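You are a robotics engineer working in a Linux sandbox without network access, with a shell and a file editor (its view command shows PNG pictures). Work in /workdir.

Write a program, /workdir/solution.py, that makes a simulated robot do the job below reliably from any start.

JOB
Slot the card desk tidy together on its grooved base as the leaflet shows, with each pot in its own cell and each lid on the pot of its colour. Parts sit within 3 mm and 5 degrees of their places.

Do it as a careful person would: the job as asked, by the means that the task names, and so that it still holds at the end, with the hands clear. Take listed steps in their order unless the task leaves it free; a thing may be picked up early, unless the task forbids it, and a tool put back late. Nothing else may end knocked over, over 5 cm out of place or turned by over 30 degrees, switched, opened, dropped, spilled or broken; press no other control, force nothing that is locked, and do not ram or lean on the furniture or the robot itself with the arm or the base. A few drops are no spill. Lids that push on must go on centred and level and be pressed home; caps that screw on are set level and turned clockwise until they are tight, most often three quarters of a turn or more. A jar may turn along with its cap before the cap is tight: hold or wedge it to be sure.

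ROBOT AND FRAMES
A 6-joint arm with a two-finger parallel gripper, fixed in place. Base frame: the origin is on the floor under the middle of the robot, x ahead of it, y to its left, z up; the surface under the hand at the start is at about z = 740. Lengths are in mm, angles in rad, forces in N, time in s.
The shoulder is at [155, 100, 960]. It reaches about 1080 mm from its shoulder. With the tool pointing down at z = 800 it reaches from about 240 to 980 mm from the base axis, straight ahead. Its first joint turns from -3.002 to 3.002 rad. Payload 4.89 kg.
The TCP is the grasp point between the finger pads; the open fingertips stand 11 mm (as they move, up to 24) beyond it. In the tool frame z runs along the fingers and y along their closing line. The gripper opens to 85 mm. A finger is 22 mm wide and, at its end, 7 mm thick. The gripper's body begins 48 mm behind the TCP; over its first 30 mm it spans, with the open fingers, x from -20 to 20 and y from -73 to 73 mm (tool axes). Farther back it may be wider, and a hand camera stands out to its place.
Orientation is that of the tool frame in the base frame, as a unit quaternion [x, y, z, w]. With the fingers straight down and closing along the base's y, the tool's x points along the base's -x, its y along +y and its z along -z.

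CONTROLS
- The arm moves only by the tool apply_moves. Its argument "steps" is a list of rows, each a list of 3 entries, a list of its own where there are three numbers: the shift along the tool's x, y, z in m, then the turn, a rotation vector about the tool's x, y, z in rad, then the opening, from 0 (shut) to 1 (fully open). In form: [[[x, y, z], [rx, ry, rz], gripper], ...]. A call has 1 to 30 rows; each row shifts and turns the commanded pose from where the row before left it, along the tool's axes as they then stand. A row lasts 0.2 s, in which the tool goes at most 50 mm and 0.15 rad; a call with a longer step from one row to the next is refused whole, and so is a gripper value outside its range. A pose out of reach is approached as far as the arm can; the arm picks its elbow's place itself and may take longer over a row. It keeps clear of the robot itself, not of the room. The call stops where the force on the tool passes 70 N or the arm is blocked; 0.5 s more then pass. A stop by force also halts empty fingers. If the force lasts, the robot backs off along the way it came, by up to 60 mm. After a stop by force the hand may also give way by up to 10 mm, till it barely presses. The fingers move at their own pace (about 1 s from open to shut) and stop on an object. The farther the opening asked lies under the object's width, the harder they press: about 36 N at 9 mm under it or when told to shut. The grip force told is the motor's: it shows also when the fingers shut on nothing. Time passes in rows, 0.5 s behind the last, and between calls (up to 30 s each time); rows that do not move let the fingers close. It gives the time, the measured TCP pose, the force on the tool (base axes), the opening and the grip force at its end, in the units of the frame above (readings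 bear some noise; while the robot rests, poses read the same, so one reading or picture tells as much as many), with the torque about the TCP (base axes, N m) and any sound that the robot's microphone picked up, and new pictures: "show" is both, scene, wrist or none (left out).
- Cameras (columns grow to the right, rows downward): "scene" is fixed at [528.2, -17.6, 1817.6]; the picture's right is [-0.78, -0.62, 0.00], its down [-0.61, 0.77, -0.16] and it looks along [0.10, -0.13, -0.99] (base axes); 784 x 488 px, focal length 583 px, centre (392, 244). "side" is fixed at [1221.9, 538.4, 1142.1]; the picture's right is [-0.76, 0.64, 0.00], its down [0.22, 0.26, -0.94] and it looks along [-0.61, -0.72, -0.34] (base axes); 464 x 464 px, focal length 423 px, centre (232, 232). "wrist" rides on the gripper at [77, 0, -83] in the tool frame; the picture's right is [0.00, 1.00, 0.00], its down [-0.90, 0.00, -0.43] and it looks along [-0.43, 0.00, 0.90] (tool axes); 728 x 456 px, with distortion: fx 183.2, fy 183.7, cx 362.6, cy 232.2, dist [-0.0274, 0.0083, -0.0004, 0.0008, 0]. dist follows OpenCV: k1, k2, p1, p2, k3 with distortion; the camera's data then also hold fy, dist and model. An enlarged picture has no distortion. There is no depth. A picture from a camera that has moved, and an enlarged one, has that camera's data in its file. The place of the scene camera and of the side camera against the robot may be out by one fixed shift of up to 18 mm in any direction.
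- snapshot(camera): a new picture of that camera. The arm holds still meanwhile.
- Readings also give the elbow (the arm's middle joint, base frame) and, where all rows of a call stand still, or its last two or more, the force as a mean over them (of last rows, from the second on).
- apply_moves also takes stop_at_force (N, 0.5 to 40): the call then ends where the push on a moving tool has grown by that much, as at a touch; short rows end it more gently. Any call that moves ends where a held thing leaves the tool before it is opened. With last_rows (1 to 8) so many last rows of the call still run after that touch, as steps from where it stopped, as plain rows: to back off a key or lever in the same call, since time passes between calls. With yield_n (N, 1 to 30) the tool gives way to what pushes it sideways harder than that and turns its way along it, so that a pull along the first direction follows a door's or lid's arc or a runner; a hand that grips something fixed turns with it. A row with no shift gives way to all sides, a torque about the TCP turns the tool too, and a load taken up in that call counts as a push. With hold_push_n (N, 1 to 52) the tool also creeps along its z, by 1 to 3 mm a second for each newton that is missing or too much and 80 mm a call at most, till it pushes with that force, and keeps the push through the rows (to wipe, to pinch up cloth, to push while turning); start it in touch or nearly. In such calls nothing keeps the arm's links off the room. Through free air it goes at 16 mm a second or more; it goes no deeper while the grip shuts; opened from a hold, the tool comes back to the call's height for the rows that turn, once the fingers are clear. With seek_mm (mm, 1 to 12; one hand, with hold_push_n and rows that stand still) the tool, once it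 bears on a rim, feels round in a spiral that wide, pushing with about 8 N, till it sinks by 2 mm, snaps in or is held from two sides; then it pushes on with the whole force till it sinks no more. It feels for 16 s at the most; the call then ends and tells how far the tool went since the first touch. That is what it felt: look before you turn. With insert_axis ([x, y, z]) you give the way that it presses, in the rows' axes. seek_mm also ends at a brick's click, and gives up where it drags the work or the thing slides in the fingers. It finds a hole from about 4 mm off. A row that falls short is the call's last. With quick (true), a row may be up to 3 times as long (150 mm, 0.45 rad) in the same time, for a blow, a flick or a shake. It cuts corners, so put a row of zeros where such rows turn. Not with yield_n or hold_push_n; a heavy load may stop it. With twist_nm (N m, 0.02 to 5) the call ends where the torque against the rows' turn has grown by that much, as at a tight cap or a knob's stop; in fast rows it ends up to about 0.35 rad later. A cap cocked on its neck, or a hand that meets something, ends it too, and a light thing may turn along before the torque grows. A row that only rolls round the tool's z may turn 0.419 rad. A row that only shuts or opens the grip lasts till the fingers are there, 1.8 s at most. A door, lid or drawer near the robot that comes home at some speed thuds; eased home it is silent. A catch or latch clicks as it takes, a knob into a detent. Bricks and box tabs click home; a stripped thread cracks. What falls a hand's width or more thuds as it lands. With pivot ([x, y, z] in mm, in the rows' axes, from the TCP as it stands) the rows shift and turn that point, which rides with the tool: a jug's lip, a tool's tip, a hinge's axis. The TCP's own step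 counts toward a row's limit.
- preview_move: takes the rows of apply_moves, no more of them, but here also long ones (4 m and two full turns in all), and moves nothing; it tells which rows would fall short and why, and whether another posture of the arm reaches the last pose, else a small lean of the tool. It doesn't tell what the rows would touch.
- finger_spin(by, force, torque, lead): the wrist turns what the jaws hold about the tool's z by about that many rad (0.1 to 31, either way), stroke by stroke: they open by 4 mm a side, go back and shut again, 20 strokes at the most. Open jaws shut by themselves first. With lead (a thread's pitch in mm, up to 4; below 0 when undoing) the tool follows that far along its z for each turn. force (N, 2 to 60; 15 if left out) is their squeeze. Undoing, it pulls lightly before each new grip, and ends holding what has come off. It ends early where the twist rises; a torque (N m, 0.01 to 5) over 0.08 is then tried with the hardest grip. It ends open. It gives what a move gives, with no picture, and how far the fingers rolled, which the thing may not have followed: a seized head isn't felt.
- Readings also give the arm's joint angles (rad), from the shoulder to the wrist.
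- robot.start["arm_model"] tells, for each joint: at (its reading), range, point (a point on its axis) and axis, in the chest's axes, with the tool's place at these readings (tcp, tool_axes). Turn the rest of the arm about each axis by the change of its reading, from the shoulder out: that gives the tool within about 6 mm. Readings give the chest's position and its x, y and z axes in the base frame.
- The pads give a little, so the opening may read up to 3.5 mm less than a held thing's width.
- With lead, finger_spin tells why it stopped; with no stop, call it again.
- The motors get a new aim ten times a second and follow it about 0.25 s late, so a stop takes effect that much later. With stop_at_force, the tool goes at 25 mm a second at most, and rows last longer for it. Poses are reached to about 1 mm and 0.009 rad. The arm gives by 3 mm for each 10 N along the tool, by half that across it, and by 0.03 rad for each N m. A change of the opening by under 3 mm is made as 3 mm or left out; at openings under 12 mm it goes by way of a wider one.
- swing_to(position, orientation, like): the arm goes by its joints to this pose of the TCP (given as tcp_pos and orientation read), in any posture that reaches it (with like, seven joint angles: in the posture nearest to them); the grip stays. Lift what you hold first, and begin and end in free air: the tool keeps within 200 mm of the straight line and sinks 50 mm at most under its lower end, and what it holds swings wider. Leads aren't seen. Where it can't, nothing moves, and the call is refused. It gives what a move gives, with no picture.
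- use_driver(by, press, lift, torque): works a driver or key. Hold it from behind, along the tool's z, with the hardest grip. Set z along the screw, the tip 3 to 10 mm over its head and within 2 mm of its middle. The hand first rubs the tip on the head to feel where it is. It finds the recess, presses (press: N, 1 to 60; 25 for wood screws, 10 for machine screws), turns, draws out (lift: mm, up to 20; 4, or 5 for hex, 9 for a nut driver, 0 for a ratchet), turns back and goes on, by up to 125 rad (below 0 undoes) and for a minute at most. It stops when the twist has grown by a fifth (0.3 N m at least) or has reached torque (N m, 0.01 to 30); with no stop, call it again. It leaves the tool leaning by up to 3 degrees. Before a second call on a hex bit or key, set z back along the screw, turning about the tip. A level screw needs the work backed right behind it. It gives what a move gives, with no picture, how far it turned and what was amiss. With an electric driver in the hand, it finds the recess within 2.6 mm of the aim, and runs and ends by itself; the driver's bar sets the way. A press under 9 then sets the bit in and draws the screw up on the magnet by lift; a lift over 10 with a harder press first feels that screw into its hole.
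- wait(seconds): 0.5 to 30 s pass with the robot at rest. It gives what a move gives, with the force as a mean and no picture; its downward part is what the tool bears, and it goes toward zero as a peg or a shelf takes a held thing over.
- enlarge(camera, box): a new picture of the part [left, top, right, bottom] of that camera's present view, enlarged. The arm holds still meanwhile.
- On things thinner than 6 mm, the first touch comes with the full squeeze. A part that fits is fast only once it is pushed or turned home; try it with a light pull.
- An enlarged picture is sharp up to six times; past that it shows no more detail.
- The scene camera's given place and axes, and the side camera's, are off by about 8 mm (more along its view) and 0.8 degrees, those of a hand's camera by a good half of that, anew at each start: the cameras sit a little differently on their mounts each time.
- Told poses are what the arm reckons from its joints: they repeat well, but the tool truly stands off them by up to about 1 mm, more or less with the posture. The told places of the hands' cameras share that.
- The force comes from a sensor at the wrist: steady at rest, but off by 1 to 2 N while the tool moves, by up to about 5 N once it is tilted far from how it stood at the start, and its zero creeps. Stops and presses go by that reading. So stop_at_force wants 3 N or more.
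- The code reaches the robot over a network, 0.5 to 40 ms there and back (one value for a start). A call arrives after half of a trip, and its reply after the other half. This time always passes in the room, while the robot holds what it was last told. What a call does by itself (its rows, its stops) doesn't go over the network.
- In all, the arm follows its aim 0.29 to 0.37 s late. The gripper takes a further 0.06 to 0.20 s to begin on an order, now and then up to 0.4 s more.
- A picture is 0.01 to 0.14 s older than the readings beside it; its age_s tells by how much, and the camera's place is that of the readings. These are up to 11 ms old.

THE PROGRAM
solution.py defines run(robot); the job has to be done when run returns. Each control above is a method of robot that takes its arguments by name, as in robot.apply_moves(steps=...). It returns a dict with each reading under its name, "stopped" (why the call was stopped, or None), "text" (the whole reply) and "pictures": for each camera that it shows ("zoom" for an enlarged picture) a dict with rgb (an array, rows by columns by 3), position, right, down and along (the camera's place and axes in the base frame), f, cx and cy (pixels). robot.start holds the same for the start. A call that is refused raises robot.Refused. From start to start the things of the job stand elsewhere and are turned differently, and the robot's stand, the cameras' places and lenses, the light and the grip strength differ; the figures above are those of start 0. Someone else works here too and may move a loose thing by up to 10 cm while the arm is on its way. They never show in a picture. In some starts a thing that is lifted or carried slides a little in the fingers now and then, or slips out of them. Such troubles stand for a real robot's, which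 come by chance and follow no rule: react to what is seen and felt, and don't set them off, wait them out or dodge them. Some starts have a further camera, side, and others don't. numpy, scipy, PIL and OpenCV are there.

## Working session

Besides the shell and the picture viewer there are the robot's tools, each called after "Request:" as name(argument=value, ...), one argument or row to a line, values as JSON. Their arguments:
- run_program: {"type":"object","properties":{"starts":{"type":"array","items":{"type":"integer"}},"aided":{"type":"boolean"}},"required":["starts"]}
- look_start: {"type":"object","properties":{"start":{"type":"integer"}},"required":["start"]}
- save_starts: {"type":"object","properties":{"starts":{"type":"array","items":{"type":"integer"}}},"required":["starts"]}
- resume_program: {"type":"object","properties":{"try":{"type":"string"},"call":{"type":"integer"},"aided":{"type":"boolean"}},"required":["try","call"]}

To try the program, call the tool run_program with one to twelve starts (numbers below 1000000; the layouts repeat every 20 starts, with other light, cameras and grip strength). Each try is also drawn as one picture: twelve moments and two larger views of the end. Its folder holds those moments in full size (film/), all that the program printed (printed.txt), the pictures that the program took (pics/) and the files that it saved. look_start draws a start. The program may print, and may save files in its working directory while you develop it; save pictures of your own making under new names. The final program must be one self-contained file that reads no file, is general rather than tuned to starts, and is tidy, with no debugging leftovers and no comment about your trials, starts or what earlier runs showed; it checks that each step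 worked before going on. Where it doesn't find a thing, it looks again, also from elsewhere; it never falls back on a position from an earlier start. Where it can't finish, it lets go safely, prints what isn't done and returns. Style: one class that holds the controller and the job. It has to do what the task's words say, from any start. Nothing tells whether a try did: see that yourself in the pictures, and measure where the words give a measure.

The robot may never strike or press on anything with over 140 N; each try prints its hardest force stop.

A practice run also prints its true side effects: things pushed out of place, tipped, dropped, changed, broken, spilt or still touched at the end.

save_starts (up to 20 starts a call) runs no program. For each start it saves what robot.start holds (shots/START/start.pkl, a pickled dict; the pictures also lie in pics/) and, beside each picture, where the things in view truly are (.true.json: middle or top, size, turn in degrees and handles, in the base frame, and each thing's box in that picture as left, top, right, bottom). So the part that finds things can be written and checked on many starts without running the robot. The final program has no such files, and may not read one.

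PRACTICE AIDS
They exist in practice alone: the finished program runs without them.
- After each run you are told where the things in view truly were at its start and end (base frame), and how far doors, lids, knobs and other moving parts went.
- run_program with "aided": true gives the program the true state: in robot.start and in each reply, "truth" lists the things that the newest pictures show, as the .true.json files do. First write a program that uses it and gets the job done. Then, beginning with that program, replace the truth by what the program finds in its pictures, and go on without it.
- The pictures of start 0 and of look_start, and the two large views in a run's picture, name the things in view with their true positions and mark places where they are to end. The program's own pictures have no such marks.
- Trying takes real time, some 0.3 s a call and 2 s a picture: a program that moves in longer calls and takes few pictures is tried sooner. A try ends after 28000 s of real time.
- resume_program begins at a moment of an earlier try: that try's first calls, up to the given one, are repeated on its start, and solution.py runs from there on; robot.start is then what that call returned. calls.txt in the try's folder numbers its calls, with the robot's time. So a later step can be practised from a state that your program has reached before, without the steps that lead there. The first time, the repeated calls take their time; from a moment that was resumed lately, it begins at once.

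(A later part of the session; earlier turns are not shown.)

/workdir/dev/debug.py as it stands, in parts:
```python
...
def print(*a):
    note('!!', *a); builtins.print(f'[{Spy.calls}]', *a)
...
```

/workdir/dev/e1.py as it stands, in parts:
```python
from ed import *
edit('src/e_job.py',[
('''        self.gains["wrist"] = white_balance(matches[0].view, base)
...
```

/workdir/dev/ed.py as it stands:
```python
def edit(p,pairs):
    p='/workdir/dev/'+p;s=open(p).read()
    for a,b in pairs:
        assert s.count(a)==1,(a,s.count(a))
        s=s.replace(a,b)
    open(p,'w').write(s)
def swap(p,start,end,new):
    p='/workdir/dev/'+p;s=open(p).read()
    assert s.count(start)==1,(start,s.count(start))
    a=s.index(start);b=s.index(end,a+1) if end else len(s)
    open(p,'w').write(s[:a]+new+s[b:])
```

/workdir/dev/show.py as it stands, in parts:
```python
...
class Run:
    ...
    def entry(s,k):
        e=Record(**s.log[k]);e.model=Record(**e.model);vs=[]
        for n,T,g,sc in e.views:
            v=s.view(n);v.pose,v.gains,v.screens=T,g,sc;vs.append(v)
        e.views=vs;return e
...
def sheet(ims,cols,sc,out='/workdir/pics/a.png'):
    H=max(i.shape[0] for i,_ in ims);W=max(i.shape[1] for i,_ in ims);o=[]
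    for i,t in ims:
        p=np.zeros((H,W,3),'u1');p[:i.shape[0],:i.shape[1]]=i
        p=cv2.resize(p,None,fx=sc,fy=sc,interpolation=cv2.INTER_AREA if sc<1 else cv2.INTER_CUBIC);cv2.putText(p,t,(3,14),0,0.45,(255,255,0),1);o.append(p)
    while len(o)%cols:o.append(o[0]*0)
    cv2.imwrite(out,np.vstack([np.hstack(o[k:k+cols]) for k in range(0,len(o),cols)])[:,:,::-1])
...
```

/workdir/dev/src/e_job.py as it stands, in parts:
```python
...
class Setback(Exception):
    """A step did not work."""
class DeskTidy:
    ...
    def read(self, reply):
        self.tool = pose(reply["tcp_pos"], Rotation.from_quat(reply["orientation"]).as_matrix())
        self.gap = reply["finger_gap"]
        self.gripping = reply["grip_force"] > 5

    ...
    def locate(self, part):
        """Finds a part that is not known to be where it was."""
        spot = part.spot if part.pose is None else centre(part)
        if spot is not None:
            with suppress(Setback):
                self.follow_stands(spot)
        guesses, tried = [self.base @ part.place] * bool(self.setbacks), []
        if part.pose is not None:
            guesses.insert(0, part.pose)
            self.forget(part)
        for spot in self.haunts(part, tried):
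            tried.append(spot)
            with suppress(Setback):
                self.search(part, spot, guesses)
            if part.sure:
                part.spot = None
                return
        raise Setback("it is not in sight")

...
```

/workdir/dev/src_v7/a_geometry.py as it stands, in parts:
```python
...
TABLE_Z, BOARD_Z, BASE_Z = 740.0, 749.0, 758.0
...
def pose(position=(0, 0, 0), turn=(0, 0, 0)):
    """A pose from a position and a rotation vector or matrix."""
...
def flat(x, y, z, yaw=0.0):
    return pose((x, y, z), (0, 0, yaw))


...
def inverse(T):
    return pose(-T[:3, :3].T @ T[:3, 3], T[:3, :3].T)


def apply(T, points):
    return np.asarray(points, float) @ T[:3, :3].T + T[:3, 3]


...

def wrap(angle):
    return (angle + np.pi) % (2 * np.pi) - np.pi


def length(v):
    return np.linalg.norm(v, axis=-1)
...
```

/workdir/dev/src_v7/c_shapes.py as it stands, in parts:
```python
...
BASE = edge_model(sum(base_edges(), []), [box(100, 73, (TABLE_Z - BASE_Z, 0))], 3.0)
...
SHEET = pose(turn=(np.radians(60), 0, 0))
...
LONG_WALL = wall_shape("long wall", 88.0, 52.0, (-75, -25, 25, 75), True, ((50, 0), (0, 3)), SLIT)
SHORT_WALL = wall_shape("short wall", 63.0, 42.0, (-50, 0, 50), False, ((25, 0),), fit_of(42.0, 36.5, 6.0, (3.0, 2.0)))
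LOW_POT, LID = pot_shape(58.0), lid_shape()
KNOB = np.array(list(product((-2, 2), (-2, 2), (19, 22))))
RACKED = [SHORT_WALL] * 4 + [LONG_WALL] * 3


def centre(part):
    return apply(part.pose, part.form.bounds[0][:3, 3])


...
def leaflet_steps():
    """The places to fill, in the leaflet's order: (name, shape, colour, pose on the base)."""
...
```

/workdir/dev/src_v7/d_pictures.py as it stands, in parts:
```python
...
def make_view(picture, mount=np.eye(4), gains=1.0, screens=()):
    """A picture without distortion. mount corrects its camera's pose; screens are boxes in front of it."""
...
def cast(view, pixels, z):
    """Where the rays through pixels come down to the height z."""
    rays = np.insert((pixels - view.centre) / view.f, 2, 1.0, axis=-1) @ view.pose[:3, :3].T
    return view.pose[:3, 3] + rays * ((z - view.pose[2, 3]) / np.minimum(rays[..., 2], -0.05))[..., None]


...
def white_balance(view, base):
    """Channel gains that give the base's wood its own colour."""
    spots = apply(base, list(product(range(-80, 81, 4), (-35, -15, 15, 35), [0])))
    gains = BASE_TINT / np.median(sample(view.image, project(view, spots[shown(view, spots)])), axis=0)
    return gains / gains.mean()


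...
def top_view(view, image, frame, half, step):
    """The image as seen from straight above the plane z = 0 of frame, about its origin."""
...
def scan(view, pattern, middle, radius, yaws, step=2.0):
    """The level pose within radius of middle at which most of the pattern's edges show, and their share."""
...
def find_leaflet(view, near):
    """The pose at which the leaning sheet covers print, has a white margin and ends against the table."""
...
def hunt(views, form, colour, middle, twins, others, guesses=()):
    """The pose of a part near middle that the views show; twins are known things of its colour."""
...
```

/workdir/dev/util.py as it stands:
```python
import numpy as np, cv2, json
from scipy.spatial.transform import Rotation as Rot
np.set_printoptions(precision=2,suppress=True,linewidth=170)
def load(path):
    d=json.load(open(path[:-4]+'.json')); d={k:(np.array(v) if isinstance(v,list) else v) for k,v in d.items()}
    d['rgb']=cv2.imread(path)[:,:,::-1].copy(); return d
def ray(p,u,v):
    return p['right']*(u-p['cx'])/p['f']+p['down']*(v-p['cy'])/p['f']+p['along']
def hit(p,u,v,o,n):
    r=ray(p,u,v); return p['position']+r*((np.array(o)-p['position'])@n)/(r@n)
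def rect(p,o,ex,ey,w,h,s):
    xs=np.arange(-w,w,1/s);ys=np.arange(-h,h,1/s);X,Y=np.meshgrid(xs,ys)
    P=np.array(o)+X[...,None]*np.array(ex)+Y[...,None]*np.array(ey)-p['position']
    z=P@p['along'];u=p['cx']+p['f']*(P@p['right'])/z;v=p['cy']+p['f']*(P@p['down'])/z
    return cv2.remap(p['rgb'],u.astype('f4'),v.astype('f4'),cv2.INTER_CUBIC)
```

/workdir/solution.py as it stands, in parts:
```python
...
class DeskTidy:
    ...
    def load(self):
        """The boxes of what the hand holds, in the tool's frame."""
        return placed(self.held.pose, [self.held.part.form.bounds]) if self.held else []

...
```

View /workdir/pics/a.png

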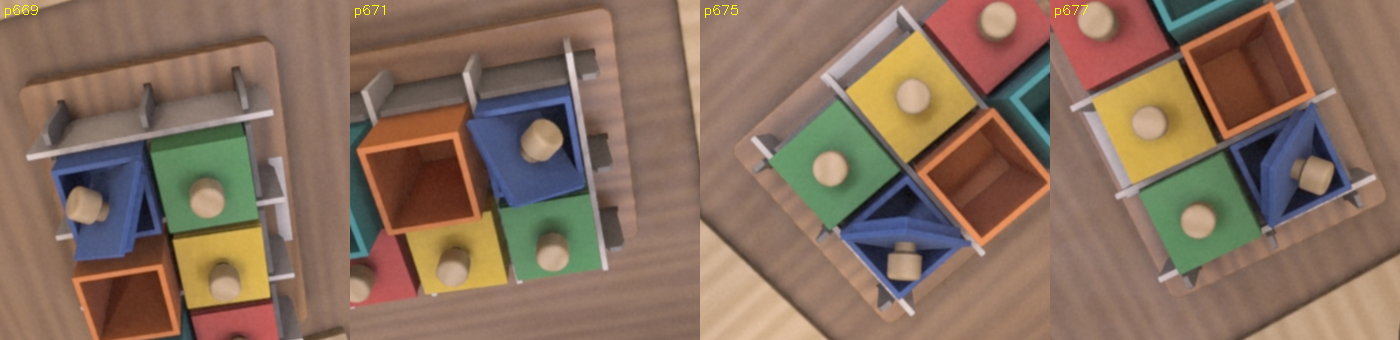

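```bash
cd /workdir/dev; cat > t_wedge.py <<'EOF'
import time
from show import *
R=Run('35_8')
place=[p for n,f,c,p in leaflet_steps() if n=='blue lid'][0]
goal=R.d['base']@place
e=R.entry(1549)
true=e.pose
rel=inverse(goal)@true
print('hub',apply(rel,LID.hub).round(1),'z',rel[:3,2].round(2),'x',rel[:3,0].round(2))
WEDGED=[flat(0,0,12,yaw)@pose(turn=(1.2,0,0))@flat(0,0,0,spin)@pose(-LID.hub) for yaw in np.radians((45,135,225,315)) for spin in np.radians((0,22,45,68))]
for k in (644,717,770,798,876,905,951,999):
    e=R.entry(k);tw=e.others[:5];ot=e.others[5:];t=time.time()
    f=hunt(e.views,LID,'blue',apply(goal,LID.hub),tw,ot,[goal]+[goal@W for W in WEDGED])
    print(k,'%.2f %.2f'%(f.merit,f.support),np.round(apply(f.pose,LID.hub)-apply(true,LID.hub),1),f.pose[2,:3].round(2),'%.0fs'%(time.time()-t),flush=True)
EOF
python3 t_wedge.py
```

```text
hub [-2.1 -0.  12.1] z [0.66 0.66 0.35] x [-0.66  0.29  0.7 ]
644 0.73 0.83 [ 0.1 -0.   0.8] [0.7  0.63 0.35] 14s
717 0.77 0.88 [-0.  -0.2  1. ] [0.71 0.61 0.35] 15s
770 0.76 0.86 [ 0. -0.  1.] [0.7  0.62 0.35] 15s
798 0.75 0.86 [0.2 0.  0.9] [0.7  0.62 0.34] 15s
876 0.77 0.88 [ 0.2 -0.   0.9] [0.7  0.62 0.35] 14s
905 0.69 0.79 [ 0.1 -0.1  0.9] [0.7  0.62 0.35] 14s
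951 0.76 0.87 [ 0.1 -0.   0.9] [0.7  0.62 0.34] 14s
999 0.76 0.87 [0.2 0.1 1.1] [0.7  0.63 0.35] 14s
```

```bash
cd /workdir/dev; cat > e2.py <<'EOF'
from ed import *
edit('src/c_shapes.py',[
('''RACKED = [SHORT_WALL] * 4 + [LONG_WALL] * 3
''','''RACKED = [SHORT_WALL] * 4 + [LONG_WALL] * 3

# A lid that falls on its pot may stick across the diagonal of the mouth, with its knob on the rim.
WEDGED = [flat(0, 0, 12, yaw) @ pose(turn=(1.2, 0, 0)) @ flat(0, 0, 0, spin) @ pose(-LID.hub)
          for yaw, spin in product(np.radians((45, 135, 225, 315)), np.radians((0, 22, 45, 68)))]
'''),
])
edit('src/e_job.py',[
('''        guesses, tried = [self.base @ part.place] * bool(self.setbacks), []
''','''        stances = [np.eye(4)] + WEDGED * (part.form is LID)
        guesses, tried = [self.base @ part.place @ T for T in stances] * bool(self.setbacks), []
'''),
])
EOF
python3 e2.py; cat build.py; cat exp4.py; cat > exp6.py <<'EOF'
ATTEMPTS = 3
class Exp(Debug):
    def socket(s, part, view):
        if part.name == 'middle long wall':
            raise Setback('(made to fail)')
        return super().socket(part, view)
JOB = Exp
EOF
cd ..; python3 dev/build.py debug exp6; cat > dev/t_names.py <<'EOF'
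import ast,collections,sys
src=open('/workdir/solution.py').read();t=ast.parse(src)
use=collections.Counter()
for n in ast.walk(t):
    if isinstance(n,ast.Name) and isinstance(n.ctx,ast.Load): use[n.id]+=1
    if isinstance(n,ast.Attribute) and isinstance(n.ctx,ast.Load): use[n.attr]+=1
    if isinstance(n,ast.Constant) and isinstance(n.value,str): use[n.value]+=1
for n in ast.walk(t):
    if isinstance(n,(ast.FunctionDef,ast.ClassDef)) and not use[n.name]: print('unused def',n.name)
    if isinstance(n,ast.Name) and isinstance(n.ctx,ast.Store) and not use[n.id] and n.id!='_': print('unused name',n.id,n.lineno)
    if isinstance(n,ast.Call) and getattr(n.func,'id','')=='Record':
        for k in n.keywords:
            if k.arg and not use[k.arg]: print('unused field',k.arg,n.lineno)
    if isinstance(n,ast.FunctionDef):
        loads={m.id for m in ast.walk(n) if isinstance(m,ast.Name) and isinstance(m.ctx,ast.Load)}
        for a in n.args.args:
            if a.arg not in loads and a.arg!='self': print('unused arg',n.name,a.arg)
        for m in ast.walk(n):
            if isinstance(m,ast.Name) and isinstance(m.ctx,ast.Store) and m.id not in loads and m.id!='_': print('unused local',n.name,m.id)
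print('long lines',[i+1 for i,l in enumerate(src.splitlines()) if len(l)>120])
EOF
```

```text
import sys,re,glob
text=''
for f in sorted(glob.glob('/workdir/dev/src/[a-z]_*.py')):
    s=open(f).read()
    s=re.sub(r'\Afrom [a-z]_\w+ import \*\n','',s)
    text+=s
if len(sys.argv)>1:
    for name in sys.argv[1:]: text+='\n\n'+open(f'/workdir/dev/{name}.py').read()
open('/workdir/solution.py','w').write(text)
print(len(text.splitlines()),'lines')
class Dropper(Debug):
    """Practice only: lets go of some parts on their way, to test the recovery."""
    armed = None
    KINDS = ('long wall', 'short wall', 'pot', 'lid'); P = 0.4
    def __init__(s, robot):
        super().__init__(robot)
        s.dice = np.random.default_rng(int(abs(robot.start['pictures']['scene']['position'][0]) * 1000)); s.done = set()
    def let_go(s, how):
        s.say('DROP', how, s.held.part.name, apply(s.tool @ s.held.pose, s.held.part.form.hub))
        builtins.print(f'[{Spy.calls}] (let go: {how})')
        s.robot.apply_moves(steps=[[[0, 0, 0], [0, 0, 0], min(1, (s.gap + 14) / 85)]] * 3)
        s.move([s.tool] * 5, 0.0)
    def hover(s, goal, height):
        part = s.held.part
        if part.name not in s.done and height != RAIL_HEIGHT:
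            s.done.add(part.name)
            if part.form.kind in s.KINDS and s.dice.random() < s.P:
                end = raised(goal, height + HOVER) @ inverse(s.held.pose)
                if s.dice.random() < 0.5:
                    s.travel(shifted(end, (*s.dice.normal(0, 2.5, 2), s.dice.uniform(0, 25)))); s.let_go('hover')
                else:
                    level = 857 - corners(placed(s.tool, s.load()))[:, 2].min() + s.tool[2, 3]
                    a, b = (raised(T, max(0, level + 10 - T[2, 3])) for T in (s.tool, end))
                    s.go(a); way = swing(s.arm, a, b)
                    s.move(way[:1 + int(s.dice.uniform(0, 1) * len(way))]); s.let_go('way')
        return super().hover(goal, height)
    def choose_grip(s, part):
        t = [x for x in s.robot.last.get('truth', {}).get('things', [])] if isinstance(s.robot.last.get('truth'), dict) else (s.robot.last.get('truth') or [])
        t = [x for x in t if 'centre' in x and part.form.kind.split()[-1] in x['name'] and length(np.array(x['centre']) - centre(part)) < 40]
        if s.setbacks and t: s.say('TRUTH', [(x['name'], x['centre'], x.get('tilt')) for x in t][:2])
        return super().choose_grip(part)
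JOB = Dropper
1933 lines
```

Request:
run_program(
  starts=[2],
  aided=true,
)

```text
start 2: the program ran to its end; ended at 186 s after 115 calls; force stops 0; side effects: none; picture: runs/038_start2/film.png
truly, at the start (base frame, mm): grooved base middle [746.0, -8.0, 749.0], turned -135.0 degrees; long card wall middle [949.0, 130.0, 775.0], turned -137.0 degrees; long card wall middle [973.0, 105.0, 775.0], turned -137.0 degrees; long card wall middle [996.0, 80.0, 775.0], turned -137.0 degrees; short card wall middle [857.0, 230.0, 770.0], turned -137.0 degrees; short card wall middle [880.0, 205.0, 770.0], turned -137.0 degrees; short card wall middle [903.0, 180.0, 770.0], turned -137.0 degrees; short card wall middle [926.0, 155.0, 770.0], turned -137.0 degrees; teal card pot middle [302.0, -232.0, 786.0], turned -41.0 degrees; orange card pot middle [806.0, -146.0, 779.0], turned 114.0 degrees; blue card pot middle [579.0, -190.0, 778.0], turned -136.0 degrees; blue card lid middle [708.0, 150.0, 753.0], turned -92.0 degrees; red card pot middle [409.0, -79.0, 769.0], turned 164.0 degrees; red card lid middle [626.0, -332.0, 758.0], turned -94.0 degrees; yellow card pot middle [578.0, 54.0, 769.0], turned -3.0 degrees; yellow card lid middle [692.0, -199.0, 762.0], turned -2.0 degrees
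truly, at the end (base frame, mm): grooved base middle [746.0, -8.0, 749.0], turned -135.0 degrees; long card wall middle [781.0, -44.0, 774.0], turned -135.0 degrees; long card wall middle [969.0, 148.0, 775.0], turned -137.0 degrees; long card wall middle [996.0, 81.0, 775.0], turned -137.0 degrees; short card wall middle [857.0, 230.0, 770.0], turned -137.0 degrees; short card wall middle [880.0, 205.0, 770.0], turned -137.0 degrees; short card wall middle [903.0, 180.0, 770.0], turned -137.0 degrees; short card wall middle [926.0, 155.0, 770.0], turned -137.0 degrees; teal card pot middle [302.0, -232.0, 786.0], turned -41.0 degrees; orange card pot middle [806.0, -146.0, 779.0], turned 114.0 degrees; blue card pot middle [623.0, -137.0, 778.0], turned -139.0 degrees; blue card lid middle [708.0, 150.0, 753.0], turned -92.0 degrees; red card pot middle [409.0, -79.0, 769.0], turned 164.0 degrees; red card lid middle [626.0, -332.0, 758.0], turned -94.0 degrees; yellow card pot middle [578.0, 54.0, 769.0], turned -3.0 degrees; yellow card lid middle [692.0, -199.0, 762.0], turned -2.0 degrees
[85] middle long wall: (made to fail)
[92] middle long wall: (made to fail)
[99] middle long wall: (made to fail)
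[99] gave up on the middle long wall
[115] Not in place: middle long wall, front long wall, short wall 1, short wall 2, short wall 3, short wall 4, blue pot, orange pot, teal pot, green pot, yellow pot, red pot, green lid, yellow lid, red lid, blue lid
```

```bash
cd /workdir; python3 dev/build.py; python3 dev/t_names.py; grep -n -i -E "start [0-9]|trial|run [0-9]|debug|todo|open\(|truth" solution.py; grep -c "" solution.py; python3 -m pyflakes solution.py 2>&1 | head -3; python3 - <<'EOF'
import re
s=open('/workdir/solution.py').read()
print([m.start() for m in re.finditer(r'\n\n\n\n',s)], [i for i,l in enumerate(s.splitlines()) if l!=l.rstrip()])
import json,glob
d=json.load(open(sorted(glob.glob('/workdir/shots/*/**/*scene*.true.json',recursive=True))[0])); print(type(d), (d.keys() if isinstance(d,dict) else d[0]))
print(len(glob.glob('/workdir/shots/*')))
EOF
```

```text
1795 lines
unused def wrap
unused def __init__
long lines []
1795
python3.13: No module named pyflakes
[] []
<class 'dict'> dict_keys(['time_s', 'things'])
40
```

```bash
cd /workdir/dev; python3 - <<'EOF'
from ed import *
edit('src/a_geometry.py',[('''def wrap(angle):
    return (angle + np.pi) % (2 * np.pi) - np.pi


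''','')])
EOF
cat > t_leaf.py <<'EOF'
import pickle
from show import *
ims=[]
for k in range(20):
    st=pickle.load(open(f'/workdir/shots/{k}/start.pkl','rb'))
    v=make_view(st['pictures']['scene'])
    v.image=st['pictures']['scene']['rgb'].astype(np.float32)
    base=scan(v,BASE.marks,cast(v,v.centre,BASE_Z),600,np.radians(np.arange(0,360,3)))
    v.gains=white_balance(v,base.pose)
    L=find_leaflet(v,base.pose[:3,3])
    im=top_view(v,v.image,L.pose@SHEET@pose((0,148,0)),140,1.5)[::-1][41:240]
    ims.append((np.clip(np.nan_to_num(im)*v.gains,0,255).astype('u1').copy(),str(k)))
sheet(ims,5,1.0)
EOF
python3 t_leaf.py
```

```text
(no output)
```

View /workdir/pics/a.png

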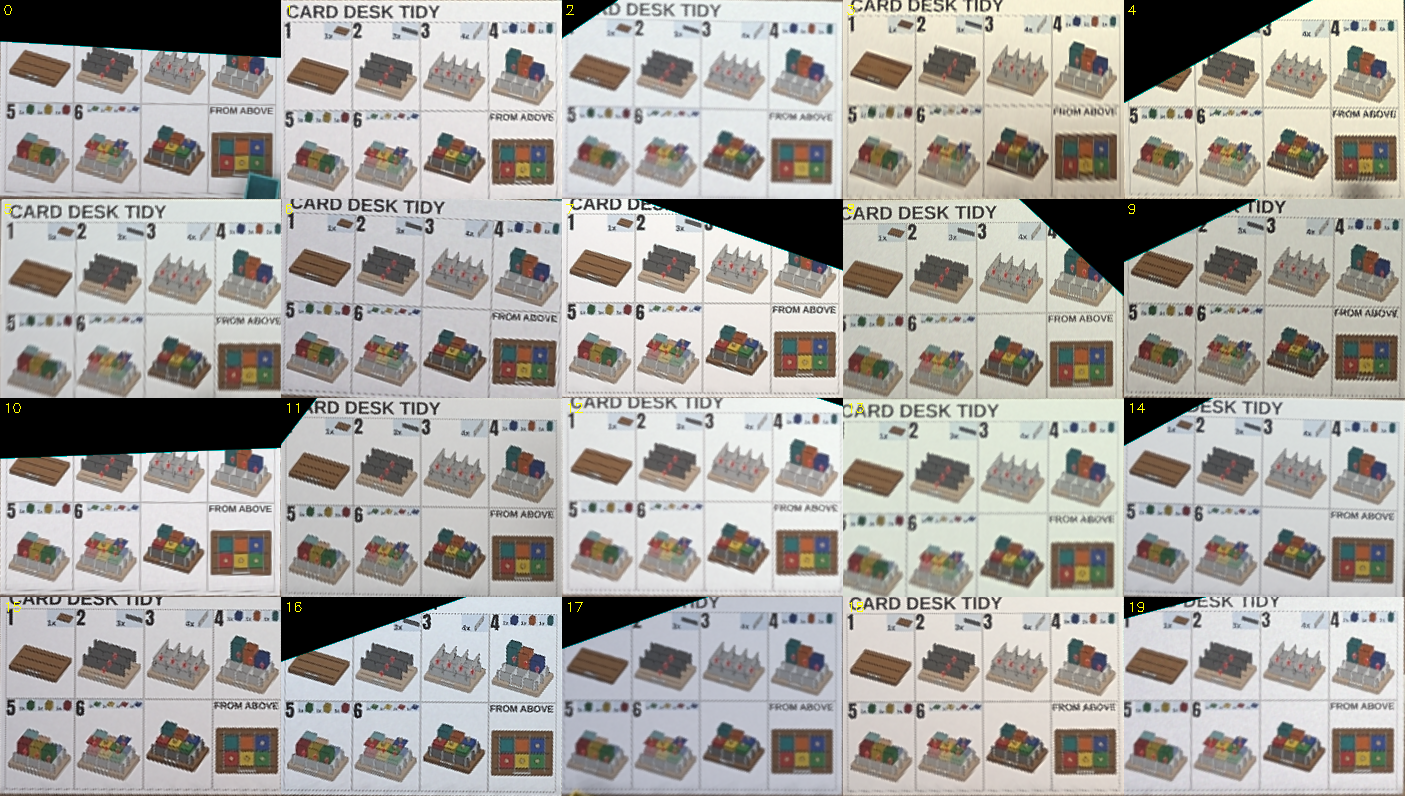

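```bash
cd /workdir; cp -r dev/src dev/src_v9; python3 dev/build.py debug
```

```text
1920 lines
```

Request:
run_program(
  starts=[56,77,38,39,40,41,42,43],
)

```text
start 56: the program ran to its end; ended at 1546 s after 628 calls; force stops 0; side effects: none; picture: runs/039_start56/film.png
truly, at the start (base frame, mm): grooved base middle [672.0, -119.0, 749.0], turned -146.0 degrees; long card wall middle [887.0, 3.0, 775.0], turned -142.0 degrees; long card wall middle [908.0, -23.0, 775.0], turned -142.0 degrees; long card wall middle [929.0, -50.0, 775.0], turned -142.0 degrees; short card wall middle [803.0, 110.0, 770.0], turned -142.0 degrees; short card wall middle [824.0, 83.0, 770.0], turned -142.0 degrees; short card wall middle [845.0, 57.0, 770.0], turned -142.0 degrees; short card wall middle [866.0, 30.0, 770.0], turned -142.0 degrees; teal card pot middle [514.0, -594.0, 763.0], turned -65.0 degrees; orange card pot middle [826.0, -155.0, 779.0], turned -30.0 degrees; blue card pot middle [504.0, -335.0, 778.0], turned -134.0 degrees; blue card lid middle [225.0, -372.0, 753.0], turned -26.0 degrees; red card pot middle [574.0, -250.0, 778.0], turned 52.0 degrees; red card lid middle [415.0, -191.0, 753.0], turned 122.0 degrees; yellow card pot middle [627.0, -531.0, 769.0], turned -155.0 degrees; yellow card lid middle [540.0, -402.0, 762.0], turned -118.0 degrees
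truly, at the end (base frame, mm): grooved base middle [669.0, -121.0, 749.0], turned -146.0 degrees; long card wall middle [698.0, -162.0, 774.0], turned -146.0 degrees; long card wall middle [670.0, -121.0, 774.0], turned -146.0 degrees; long card wall middle [642.0, -79.0, 774.0], turned -146.0 degrees; short card wall middle [733.0, -79.0, 779.0], turned -56.0 degrees; short card wall middle [691.0, -107.0, 779.0], turned -56.0 degrees; short card wall middle [649.0, -135.0, 779.0], turned -56.0 degrees; short card wall middle [608.0, -163.0, 779.0], turned 124.0 degrees; teal card pot middle [461.0, -626.0, 763.0], turned -64.0 degrees; orange card pot middle [684.0, -142.0, 797.0], turned 124.0 degrees; blue card pot middle [643.0, -170.0, 787.0], turned 124.0 degrees; blue card lid middle [225.0, -372.0, 753.0], turned -26.0 degrees; red card pot middle [574.0, -250.0, 778.0], turned 52.0 degrees; red card lid middle [415.0, -191.0, 753.0], turned 122.0 degrees; yellow card pot middle [627.0, -531.0, 769.0], turned -155.0 degrees; yellow card lid middle [540.0, -402.0, 762.0], turned -118.0 degrees
[261] teal pot: the fingers missed it
[278] teal pot: it is no longer where it was
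[300] teal pot: the fingers missed it
[331] teal pot: the fingers missed it
[353] teal pot: the fingers missed it
[374] teal pot: the fingers missed it
[396] teal pot: the fingers missed it
[428] teal pot: the fingers missed it
[450] teal pot: the fingers missed it
[471] teal pot: the fingers missed it
[494] teal pot: the fingers missed it
[526] teal pot: the fingers missed it
[547] teal pot: the fingers missed it
[571] teal pot: the fingers missed it
[592] teal pot: the fingers missed it
[626] teal pot: the fingers missed it
[626] gave up on the teal pot
[628] Not in place: teal pot, green pot, yellow pot, red pot, green lid, yellow lid, red lid, blue lid

start 77: the program ran to its end; ended at 1017 s after 542 calls; force stops 0; side effects: none; picture: runs/039_start77/film.png
truly, at the start (base frame, mm): grooved base middle [719.0, -176.0, 749.0], turned -137.0 degrees; long card wall middle [939.0, -24.0, 775.0], turned -137.0 degrees; long card wall middle [962.0, -49.0, 775.0], turned -137.0 degrees; long card wall middle [986.0, -74.0, 775.0], turned -137.0 degrees; short card wall middle [845.0, 75.0, 770.0], turned -137.0 degrees; short card wall middle [869.0, 50.0, 770.0], turned -137.0 degrees; short card wall middle [892.0, 25.0, 770.0], turned -137.0 degrees; short card wall middle [916.0, 1.0, 770.0], turned -137.0 degrees; teal card pot middle [345.0, -320.0, 763.0], turned 42.0 degrees; orange card pot middle [483.0, -179.0, 779.0], turned -104.0 degrees; blue card pot middle [561.0, -384.0, 778.0], turned -135.0 degrees; blue card lid middle [375.0, -255.0, 753.0], turned 103.0 degrees; red card pot middle [326.0, -376.0, 769.0], turned -29.0 degrees; red card lid middle [358.0, -569.0, 753.0], turned -170.0 degrees; yellow card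 pot middle [905.0, -208.0, 769.0], turned -155.0 degrees; yellow card lid middle [634.0, -344.0, 762.0], turned -14.0 degrees
truly, at the end (base frame, mm): grooved base middle [717.0, -179.0, 749.0], turned -137.0 degrees; long card wall middle [751.0, -215.0, 774.0], turned -137.0 degrees; long card wall middle [718.0, -179.0, 774.0], turned -137.0 degrees; long card wall middle [684.0, -142.0, 774.0], turned -137.0 degrees; short card wall middle [772.0, -128.0, 779.0], turned -47.0 degrees; short card wall middle [736.0, -161.0, 779.0], turned 132.0 degrees; short card wall middle [699.0, -195.0, 779.0], turned 133.0 degrees; short card wall middle [662.0, -230.0, 779.0], turned 133.0 degrees; teal card pot middle [771.0, -163.0, 804.0], turned -47.0 degrees; orange card pot middle [734.0, -197.0, 797.0], turned 42.0 degrees; blue card pot middle [698.0, -232.0, 787.0], turned -137.0 degrees; blue card lid middle [698.0, -232.0, 823.0], turned -47.0 degrees; red card pot middle [737.0, -127.0, 787.0], turned -137.0 degrees; red card lid middle [737.0, -127.0, 823.0], turned 133.0 degrees; yellow card pot middle [701.0, -159.0, 787.0], turned -137.0 degrees; yellow card lid middle [700.0, -160.0, 823.0], turned 43.0 degrees
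[254] teal pot: it needs another hold
[387] green lid: it has shifted
[420] green lid: it is not seen in its place
[542] The desk tidy is complete.

start 38: the program ran to its end; ended at 1213 s after 639 calls; force stops 0; side effects: none; picture: runs/039_start38/film.png
truly, at the start (base frame, mm): grooved base middle [711.0, -43.0, 749.0], turned -135.0 degrees; long card wall middle [926.0, 111.0, 775.0], turned -144.0 degrees; long card wall middle [946.0, 84.0, 775.0], turned -144.0 degrees; long card wall middle [966.0, 57.0, 775.0], turned -144.0 degrees; short card wall middle [846.0, 221.0, 770.0], turned -144.0 degrees; short card wall middle [866.0, 194.0, 770.0], turned -144.0 degrees; short card wall middle [886.0, 166.0, 770.0], turned -144.0 degrees; short card wall middle [906.0, 139.0, 770.0], turned -144.0 degrees; teal card pot middle [438.0, -76.0, 786.0], turned 159.0 degrees; orange card pot middle [823.0, -177.0, 779.0], turned -46.0 degrees; blue card pot middle [544.0, -229.0, 778.0], turned -135.0 degrees; blue card lid middle [557.0, -318.0, 762.0], turned 143.0 degrees; red card pot middle [487.0, -369.0, 778.0], turned -152.0 degrees; red card lid middle [666.0, -246.0, 762.0], turned 177.0 degrees; yellow card pot middle [661.0, 106.0, 769.0], turned 178.0 degrees; yellow card lid middle [631.0, -167.0, 762.0], turned 113.0 degrees
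truly, at the end (base frame, mm): grooved base middle [709.0, -44.0, 749.0], turned -135.0 degrees; long card wall middle [744.0, -80.0, 774.0], turned -135.0 degrees; long card wall middle [709.0, -45.0, 774.0], turned -135.0 degrees; long card wall middle [674.0, -9.0, 774.0], turned -135.0 degrees; short card wall middle [762.0, 8.0, 779.0], turned -45.0 degrees; short card wall middle [727.0, -27.0, 779.0], turned -45.0 degrees; short card wall middle [692.0, -62.0, 779.0], turned -45.0 degrees; short card wall middle [656.0, -98.0, 779.0], turned 135.0 degrees; teal card pot middle [763.0, -27.0, 804.0], turned 45.0 degrees; orange card pot middle [727.0, -62.0, 797.0], turned 135.0 degrees; blue card pot middle [693.0, -97.0, 787.0], turned -45.0 degrees; blue card lid middle [693.0, -96.0, 823.0], turned 45.0 degrees; red card pot middle [728.0, 8.0, 787.0], turned -135.0 degrees; red card lid middle [728.0, 8.0, 823.0], turned 135.0 degrees; yellow card pot middle [692.0, -27.0, 787.0], turned -135.0 degrees; yellow card lid middle [692.0, -28.0, 823.0], turned 45.0 degrees
[194] blue pot: it slipped out of the fingers
[261] teal pot: it slipped out of the fingers
[291] teal pot: it needs another hold
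[318] teal pot: it slipped out of the fingers
[366] teal pot: it needs another hold
[479] red pot: the fingers missed it
[559] yellow lid: it is not seen in its place
[639] The desk tidy is complete.

start 39: the program ran to its end; ended at 803 s after 454 calls; force stops 0; side effects: none; picture: runs/039_start39/film.png
truly, at the start (base frame, mm): grooved base middle [712.0, -161.0, 749.0], turned -134.0 degrees; long card wall middle [923.0, -32.0, 775.0], turned -134.0 degrees; long card wall middle [948.0, -56.0, 775.0], turned -134.0 degrees; long card wall middle [972.0, -79.0, 775.0], turned -134.0 degrees; short card wall middle [825.0, 62.0, 770.0], turned -134.0 degrees; short card wall middle [850.0, 38.0, 770.0], turned -134.0 degrees; short card wall middle [874.0, 15.0, 770.0], turned -134.0 degrees; short card wall middle [899.0, -9.0, 770.0], turned -134.0 degrees; teal card pot middle [443.0, -639.0, 786.0], turned -161.0 degrees; orange card pot middle [646.0, -423.0, 788.0], turned 30.0 degrees; blue card pot middle [540.0, -370.0, 778.0], turned -134.0 degrees; blue card lid middle [519.0, -137.0, 753.0], turned -7.0 degrees; red card pot middle [342.0, -341.0, 769.0], turned 68.0 degrees; red card lid middle [862.0, -251.0, 753.0], turned 135.0 degrees; yellow card pot middle [291.0, -481.0, 769.0], turned 168.0 degrees; yellow card lid middle [448.0, -457.0, 762.0], turned -136.0 degrees
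truly, at the end (base frame, mm): grooved base middle [711.0, -162.0, 749.0], turned -134.0 degrees; long card wall middle [747.0, -197.0, 774.0], turned -134.0 degrees; long card wall middle [711.0, -163.0, 774.0], turned -134.0 degrees; long card wall middle [675.0, -128.0, 774.0], turned -134.0 degrees; short card wall middle [763.0, -108.0, 779.0], turned 136.0 degrees; short card wall middle [728.0, -145.0, 779.0], turned 136.0 degrees; short card wall middle [694.0, -181.0, 779.0], turned 136.0 degrees; short card wall middle [659.0, -217.0, 779.0], turned 136.0 degrees; teal card pot middle [765.0, -144.0, 804.0], turned 47.0 degrees; orange card pot middle [729.0, -180.0, 797.0], turned -134.0 degrees; blue card pot middle [694.0, -217.0, 787.0], turned 136.0 degrees; blue card lid middle [694.0, -217.0, 823.0], turned 136.0 degrees; red card pot middle [727.0, -109.0, 787.0], turned 46.0 degrees; red card lid middle [728.0, -109.0, 823.0], turned 136.0 degrees; yellow card pot middle [693.0, -146.0, 787.0], turned 136.0 degrees; yellow card lid middle [693.0, -146.0, 823.0], turned -43.0 degrees
[381] red lid: the fingers missed it
[454] The desk tidy is complete.

start 40: the program ran to its end; ended at 929 s after 527 calls; force stops 0; side effects: none; picture: runs/039_start40/film.png
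truly, at the start (base frame, mm): grooved base middle [794.0, -120.0, 749.0], turned -128.0 degrees; long card wall middle [989.0, 32.0, 775.0], turned -135.0 degrees; long card wall middle [1013.0, 8.0, 775.0], turned -135.0 degrees; long card wall middle [1037.0, -16.0, 775.0], turned -135.0 degrees; short card wall middle [893.0, 128.0, 770.0], turned -135.0 degrees; short card wall middle [917.0, 104.0, 770.0], turned -135.0 degrees; short card wall middle [941.0, 80.0, 770.0], turned -135.0 degrees; short card wall middle [965.0, 56.0, 770.0], turned -135.0 degrees; teal card pot middle [765.0, -357.0, 790.0], turned -61.0 degrees; orange card pot middle [533.0, -127.0, 779.0], turned -12.0 degrees; blue card pot middle [610.0, -299.0, 778.0], turned -134.0 degrees; blue card lid middle [734.0, -515.0, 753.0], turned 92.0 degrees; red card pot middle [396.0, -479.0, 769.0], turned -3.0 degrees; red card lid middle [347.0, -370.0, 753.0], turned 134.0 degrees; yellow card pot middle [650.0, -61.0, 769.0], turned -167.0 degrees; yellow card lid middle [469.0, -239.0, 757.0], turned -17.0 degrees
truly, at the end (base frame, mm): grooved base middle [790.0, -123.0, 749.0], turned -128.0 degrees; long card wall middle [829.0, -154.0, 774.0], turned -128.0 degrees; long card wall middle [790.0, -123.0, 774.0], turned -128.0 degrees; long card wall middle [750.0, -92.0, 774.0], turned -128.0 degrees; short card wall middle [836.0, -64.0, 779.0], turned 142.0 degrees; short card wall middle [805.0, -104.0, 779.0], turned 142.0 degrees; short card wall middle [774.0, -143.0, 779.0], turned 142.0 degrees; short card wall middle [743.0, -183.0, 779.0], turned 142.0 degrees; teal card pot middle [840.0, -99.0, 804.0], turned 142.0 degrees; orange card pot middle [810.0,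 -138.0, 797.0], turned 142.0 degrees; blue card pot middle [780.0, -178.0, 787.0], turned -38.0 degrees; blue card lid middle [780.0, -178.0, 823.0], turned 52.0 degrees; red card pot middle [801.0, -69.0, 787.0], turned 141.0 degrees; red card lid middle [802.0, -69.0, 823.0], turned -129.0 degrees; yellow card pot middle [770.0, -106.0, 787.0], turned 142.0 degrees; yellow card lid middle [770.0, -107.0, 823.0], turned 52.0 degrees
[250] orange pot: it is no longer where it was
[384] green lid: it has shifted
[441] yellow lid: it is not seen in its place
[527] The desk tidy is complete.

start 41: the program ran to its end; ended at 932 s after 540 calls; force stops 0; side effects: none; picture: runs/039_start41/film.png
truly, at the start (base frame, mm): grooved base middle [482.0, -495.0, 749.0], turned 176.0 degrees; long card wall middle [722.0, -527.0, 775.0], turned 180.0 degrees; long card wall middle [722.0, -561.0, 775.0], turned 180.0 degrees; long card wall middle [722.0, -595.0, 775.0], turned 180.0 degrees; short card wall middle [722.0, -391.0, 770.0], turned 180.0 degrees; short card wall middle [722.0, -425.0, 770.0], turned 180.0 degrees; short card wall middle [722.0, -459.0, 770.0], turned 180.0 degrees; short card wall middle [722.0, -493.0, 770.0], turned 180.0 degrees; teal card pot middle [392.0, -335.0, 786.0], turned -148.0 degrees; orange card pot middle [290.0, -381.0, 788.0], turned 78.0 degrees; blue card pot middle [220.0, -493.0, 778.0], turned -179.0 degrees; blue card lid middle [26.0, -367.0, 759.0], turned 118.0 degrees; red card pot middle [172.0, -689.0, 769.0], turned 61.0 degrees; red card lid middle [75.0, -563.0, 762.0], turned -121.0 degrees; yellow card pot middle [534.0, -354.0, 769.0], turned 28.0 degrees; yellow card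 lid middle [202.0, -300.0, 753.0], turned 122.0 degrees
truly, at the end (base frame, mm): grooved base middle [481.0, -495.0, 749.0], turned 176.0 degrees; long card wall middle [477.0, -545.0, 774.0], turned 176.0 degrees; long card wall middle [481.0, -495.0, 774.0], turned 175.0 degrees; long card wall middle [485.0, -445.0, 774.0], turned 176.0 degrees; short card wall middle [556.0, -501.0, 779.0], turned -94.0 degrees; short card wall middle [506.0, -498.0, 779.0], turned -94.0 degrees; short card wall middle [456.0, -494.0, 779.0], turned -94.0 degrees; short card wall middle [406.0, -490.0, 779.0], turned -94.0 degrees; teal card pot middle [529.0, -524.0, 804.0], turned -4.0 degrees; orange card pot middle [479.0, -520.0, 797.0], turned 176.0 degrees; blue card pot middle [428.0, -516.0, 787.0], turned -95.0 degrees; blue card lid middle [429.0, -516.0, 823.0], turned -5.0 degrees; red card pot middle [533.0, -475.0, 787.0], turned -5.0 degrees; red card lid middle [532.0, -476.0, 823.0], turned 85.0 degrees; yellow card pot middle [482.0, -471.0, 787.0], turned 175.0 degrees; yellow card lid middle [482.0, -470.0, 823.0], turned -5.0 degrees
[314] yellow pot: it is no longer where it was
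[540] The desk tidy is complete.

start 42: the program ran to its end; ended at 807 s after 458 calls; force stops 0; side effects: none; picture: runs/039_start42/film.png
truly, at the start (base frame, mm): grooved base middle [746.0, -8.0, 749.0], turned -135.0 degrees; long card wall middle [949.0, 130.0, 775.0], turned -137.0 degrees; long card wall middle [973.0, 105.0, 775.0], turned -137.0 degrees; long card wall middle [996.0, 81.0, 775.0], turned -137.0 degrees; short card wall middle [857.0, 230.0, 770.0], turned -137.0 degrees; short card wall middle [880.0, 205.0, 770.0], turned -137.0 degrees; short card wall middle [903.0, 180.0, 770.0], turned -137.0 degrees; short card wall middle [926.0, 155.0, 770.0], turned -137.0 degrees; teal card pot middle [302.0, -232.0, 786.0], turned -41.0 degrees; orange card pot middle [806.0, -146.0, 779.0], turned 114.0 degrees; blue card pot middle [579.0, -190.0, 778.0], turned -136.0 degrees; blue card lid middle [708.0, 150.0, 753.0], turned -92.0 degrees; red card pot middle [409.0, -79.0, 769.0], turned 164.0 degrees; red card lid middle [626.0, -332.0, 758.0], turned -94.0 degrees; yellow card pot middle [578.0, 55.0, 769.0], turned -3.0 degrees; yellow card lid middle [692.0, -199.0, 762.0], turned -2.0 degrees
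truly, at the end (base frame, mm): grooved base middle [743.0, -10.0, 749.0], turned -136.0 degrees; long card wall middle [779.0, -45.0, 774.0], turned -135.0 degrees; long card wall middle [744.0, -10.0, 774.0], turned -136.0 degrees; long card wall middle [709.0, 26.0, 774.0], turned -135.0 degrees; short card wall middle [797.0, 43.0, 779.0], turned -46.0 degrees; short card wall middle [761.0, 7.0, 779.0], turned -46.0 degrees; short card wall middle [726.0, -27.0, 779.0], turned -46.0 degrees; short card wall middle [690.0, -63.0, 779.0], turned -46.0 degrees; teal card pot middle [796.0, 7.0, 804.0], turned 135.0 degrees; orange card pot middle [761.0, -28.0, 797.0], turned -46.0 degrees; blue card pot middle [726.0, -62.0, 787.0], turned 134.0 degrees; blue card lid middle [726.0, -63.0, 823.0], turned -136.0 degrees; red card pot middle [762.0, 43.0, 787.0], turned -136.0 degrees; red card lid middle [761.0, 43.0, 823.0], turned 134.0 degrees; yellow card pot middle [727.0, 7.0, 787.0], turned 134.0 degrees; yellow card lid middle [727.0, 7.0, 823.0], turned -46.0 degrees
[458] The desk tidy is complete.

start 43: the program ran to its end; ended at 1420 s after 894 calls; force stops 0; side effects: none; picture: runs/039_start43/film.png
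truly, at the start (base frame, mm): grooved base middle [643.0, -117.0, 749.0], turned -138.0 degrees; long card wall middle [841.0, 20.0, 775.0], turned -138.0 degrees; long card wall middle [863.0, -5.0, 775.0], turned -138.0 degrees; long card wall middle [886.0, -31.0, 775.0], turned -138.0 degrees; short card wall middle [750.0, 122.0, 770.0], turned -138.0 degrees; short card wall middle [773.0, 96.0, 770.0], turned -138.0 degrees; short card wall middle [795.0, 71.0, 770.0], turned -138.0 degrees; short card wall middle [818.0, 45.0, 770.0], turned -138.0 degrees; teal card pot middle [373.0, -325.0, 795.0], turned -19.0 degrees; orange card pot middle [708.0, -276.0, 779.0], turned -50.0 degrees; blue card pot middle [469.0, -299.0, 778.0], turned -134.0 degrees; blue card lid middle [480.0, -193.0, 762.0], turned 88.0 degrees; red card pot middle [346.0, -470.0, 775.0], turned 154.0 degrees; red card lid middle [576.0, 11.0, 753.0], turned 141.0 degrees; yellow card pot middle [588.0, -531.0, 769.0], turned -88.0 degrees; yellow card lid middle [342.0, -218.0, 754.0], turned -88.0 degrees
truly, at the end (base frame, mm): grooved base middle [642.0, -116.0, 749.0], turned -139.0 degrees; long card wall middle [676.0, -153.0, 774.0], turned -139.0 degrees; long card wall middle [643.0, -116.0, 774.0], turned -139.0 degrees; long card wall middle [610.0, -78.0, 774.0], turned -139.0 degrees; short card wall middle [699.0, -66.0, 779.0], turned -49.0 degrees; short card wall middle [661.0, -100.0, 779.0], turned -49.0 degrees; short card wall middle [624.0, -133.0, 779.0], turned 131.0 degrees; short card wall middle [586.0, -166.0, 779.0], turned 131.0 degrees; teal card pot middle [696.0, -102.0, 804.0], turned 131.0 degrees; orange card pot middle [659.0, -135.0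, 797.0], turned 131.0 degrees; blue card pot middle [621.0, -169.0, 787.0], turned -139.0 degrees; blue card lid middle [621.0, -168.0, 823.0], turned -49.0 degrees; red card pot middle [665.0, -64.0, 787.0], turned -49.0 degrees; red card lid middle [665.0, -64.0, 823.0], turned -139.0 degrees; yellow card pot middle [626.0, -98.0, 787.0], turned -49.0 degrees; yellow card lid middle [626.0, -97.0, 823.0], turned -139.0 degrees
[301] yellow pot: it is no longer where it was
[387] green lid: it is not seen in its place
[602] red lid: it has shifted
[725] red lid: it does not go in
[843] red lid: it does not go in
[856] red lid: it needs another hold
[894] The desk tidy is complete.
```

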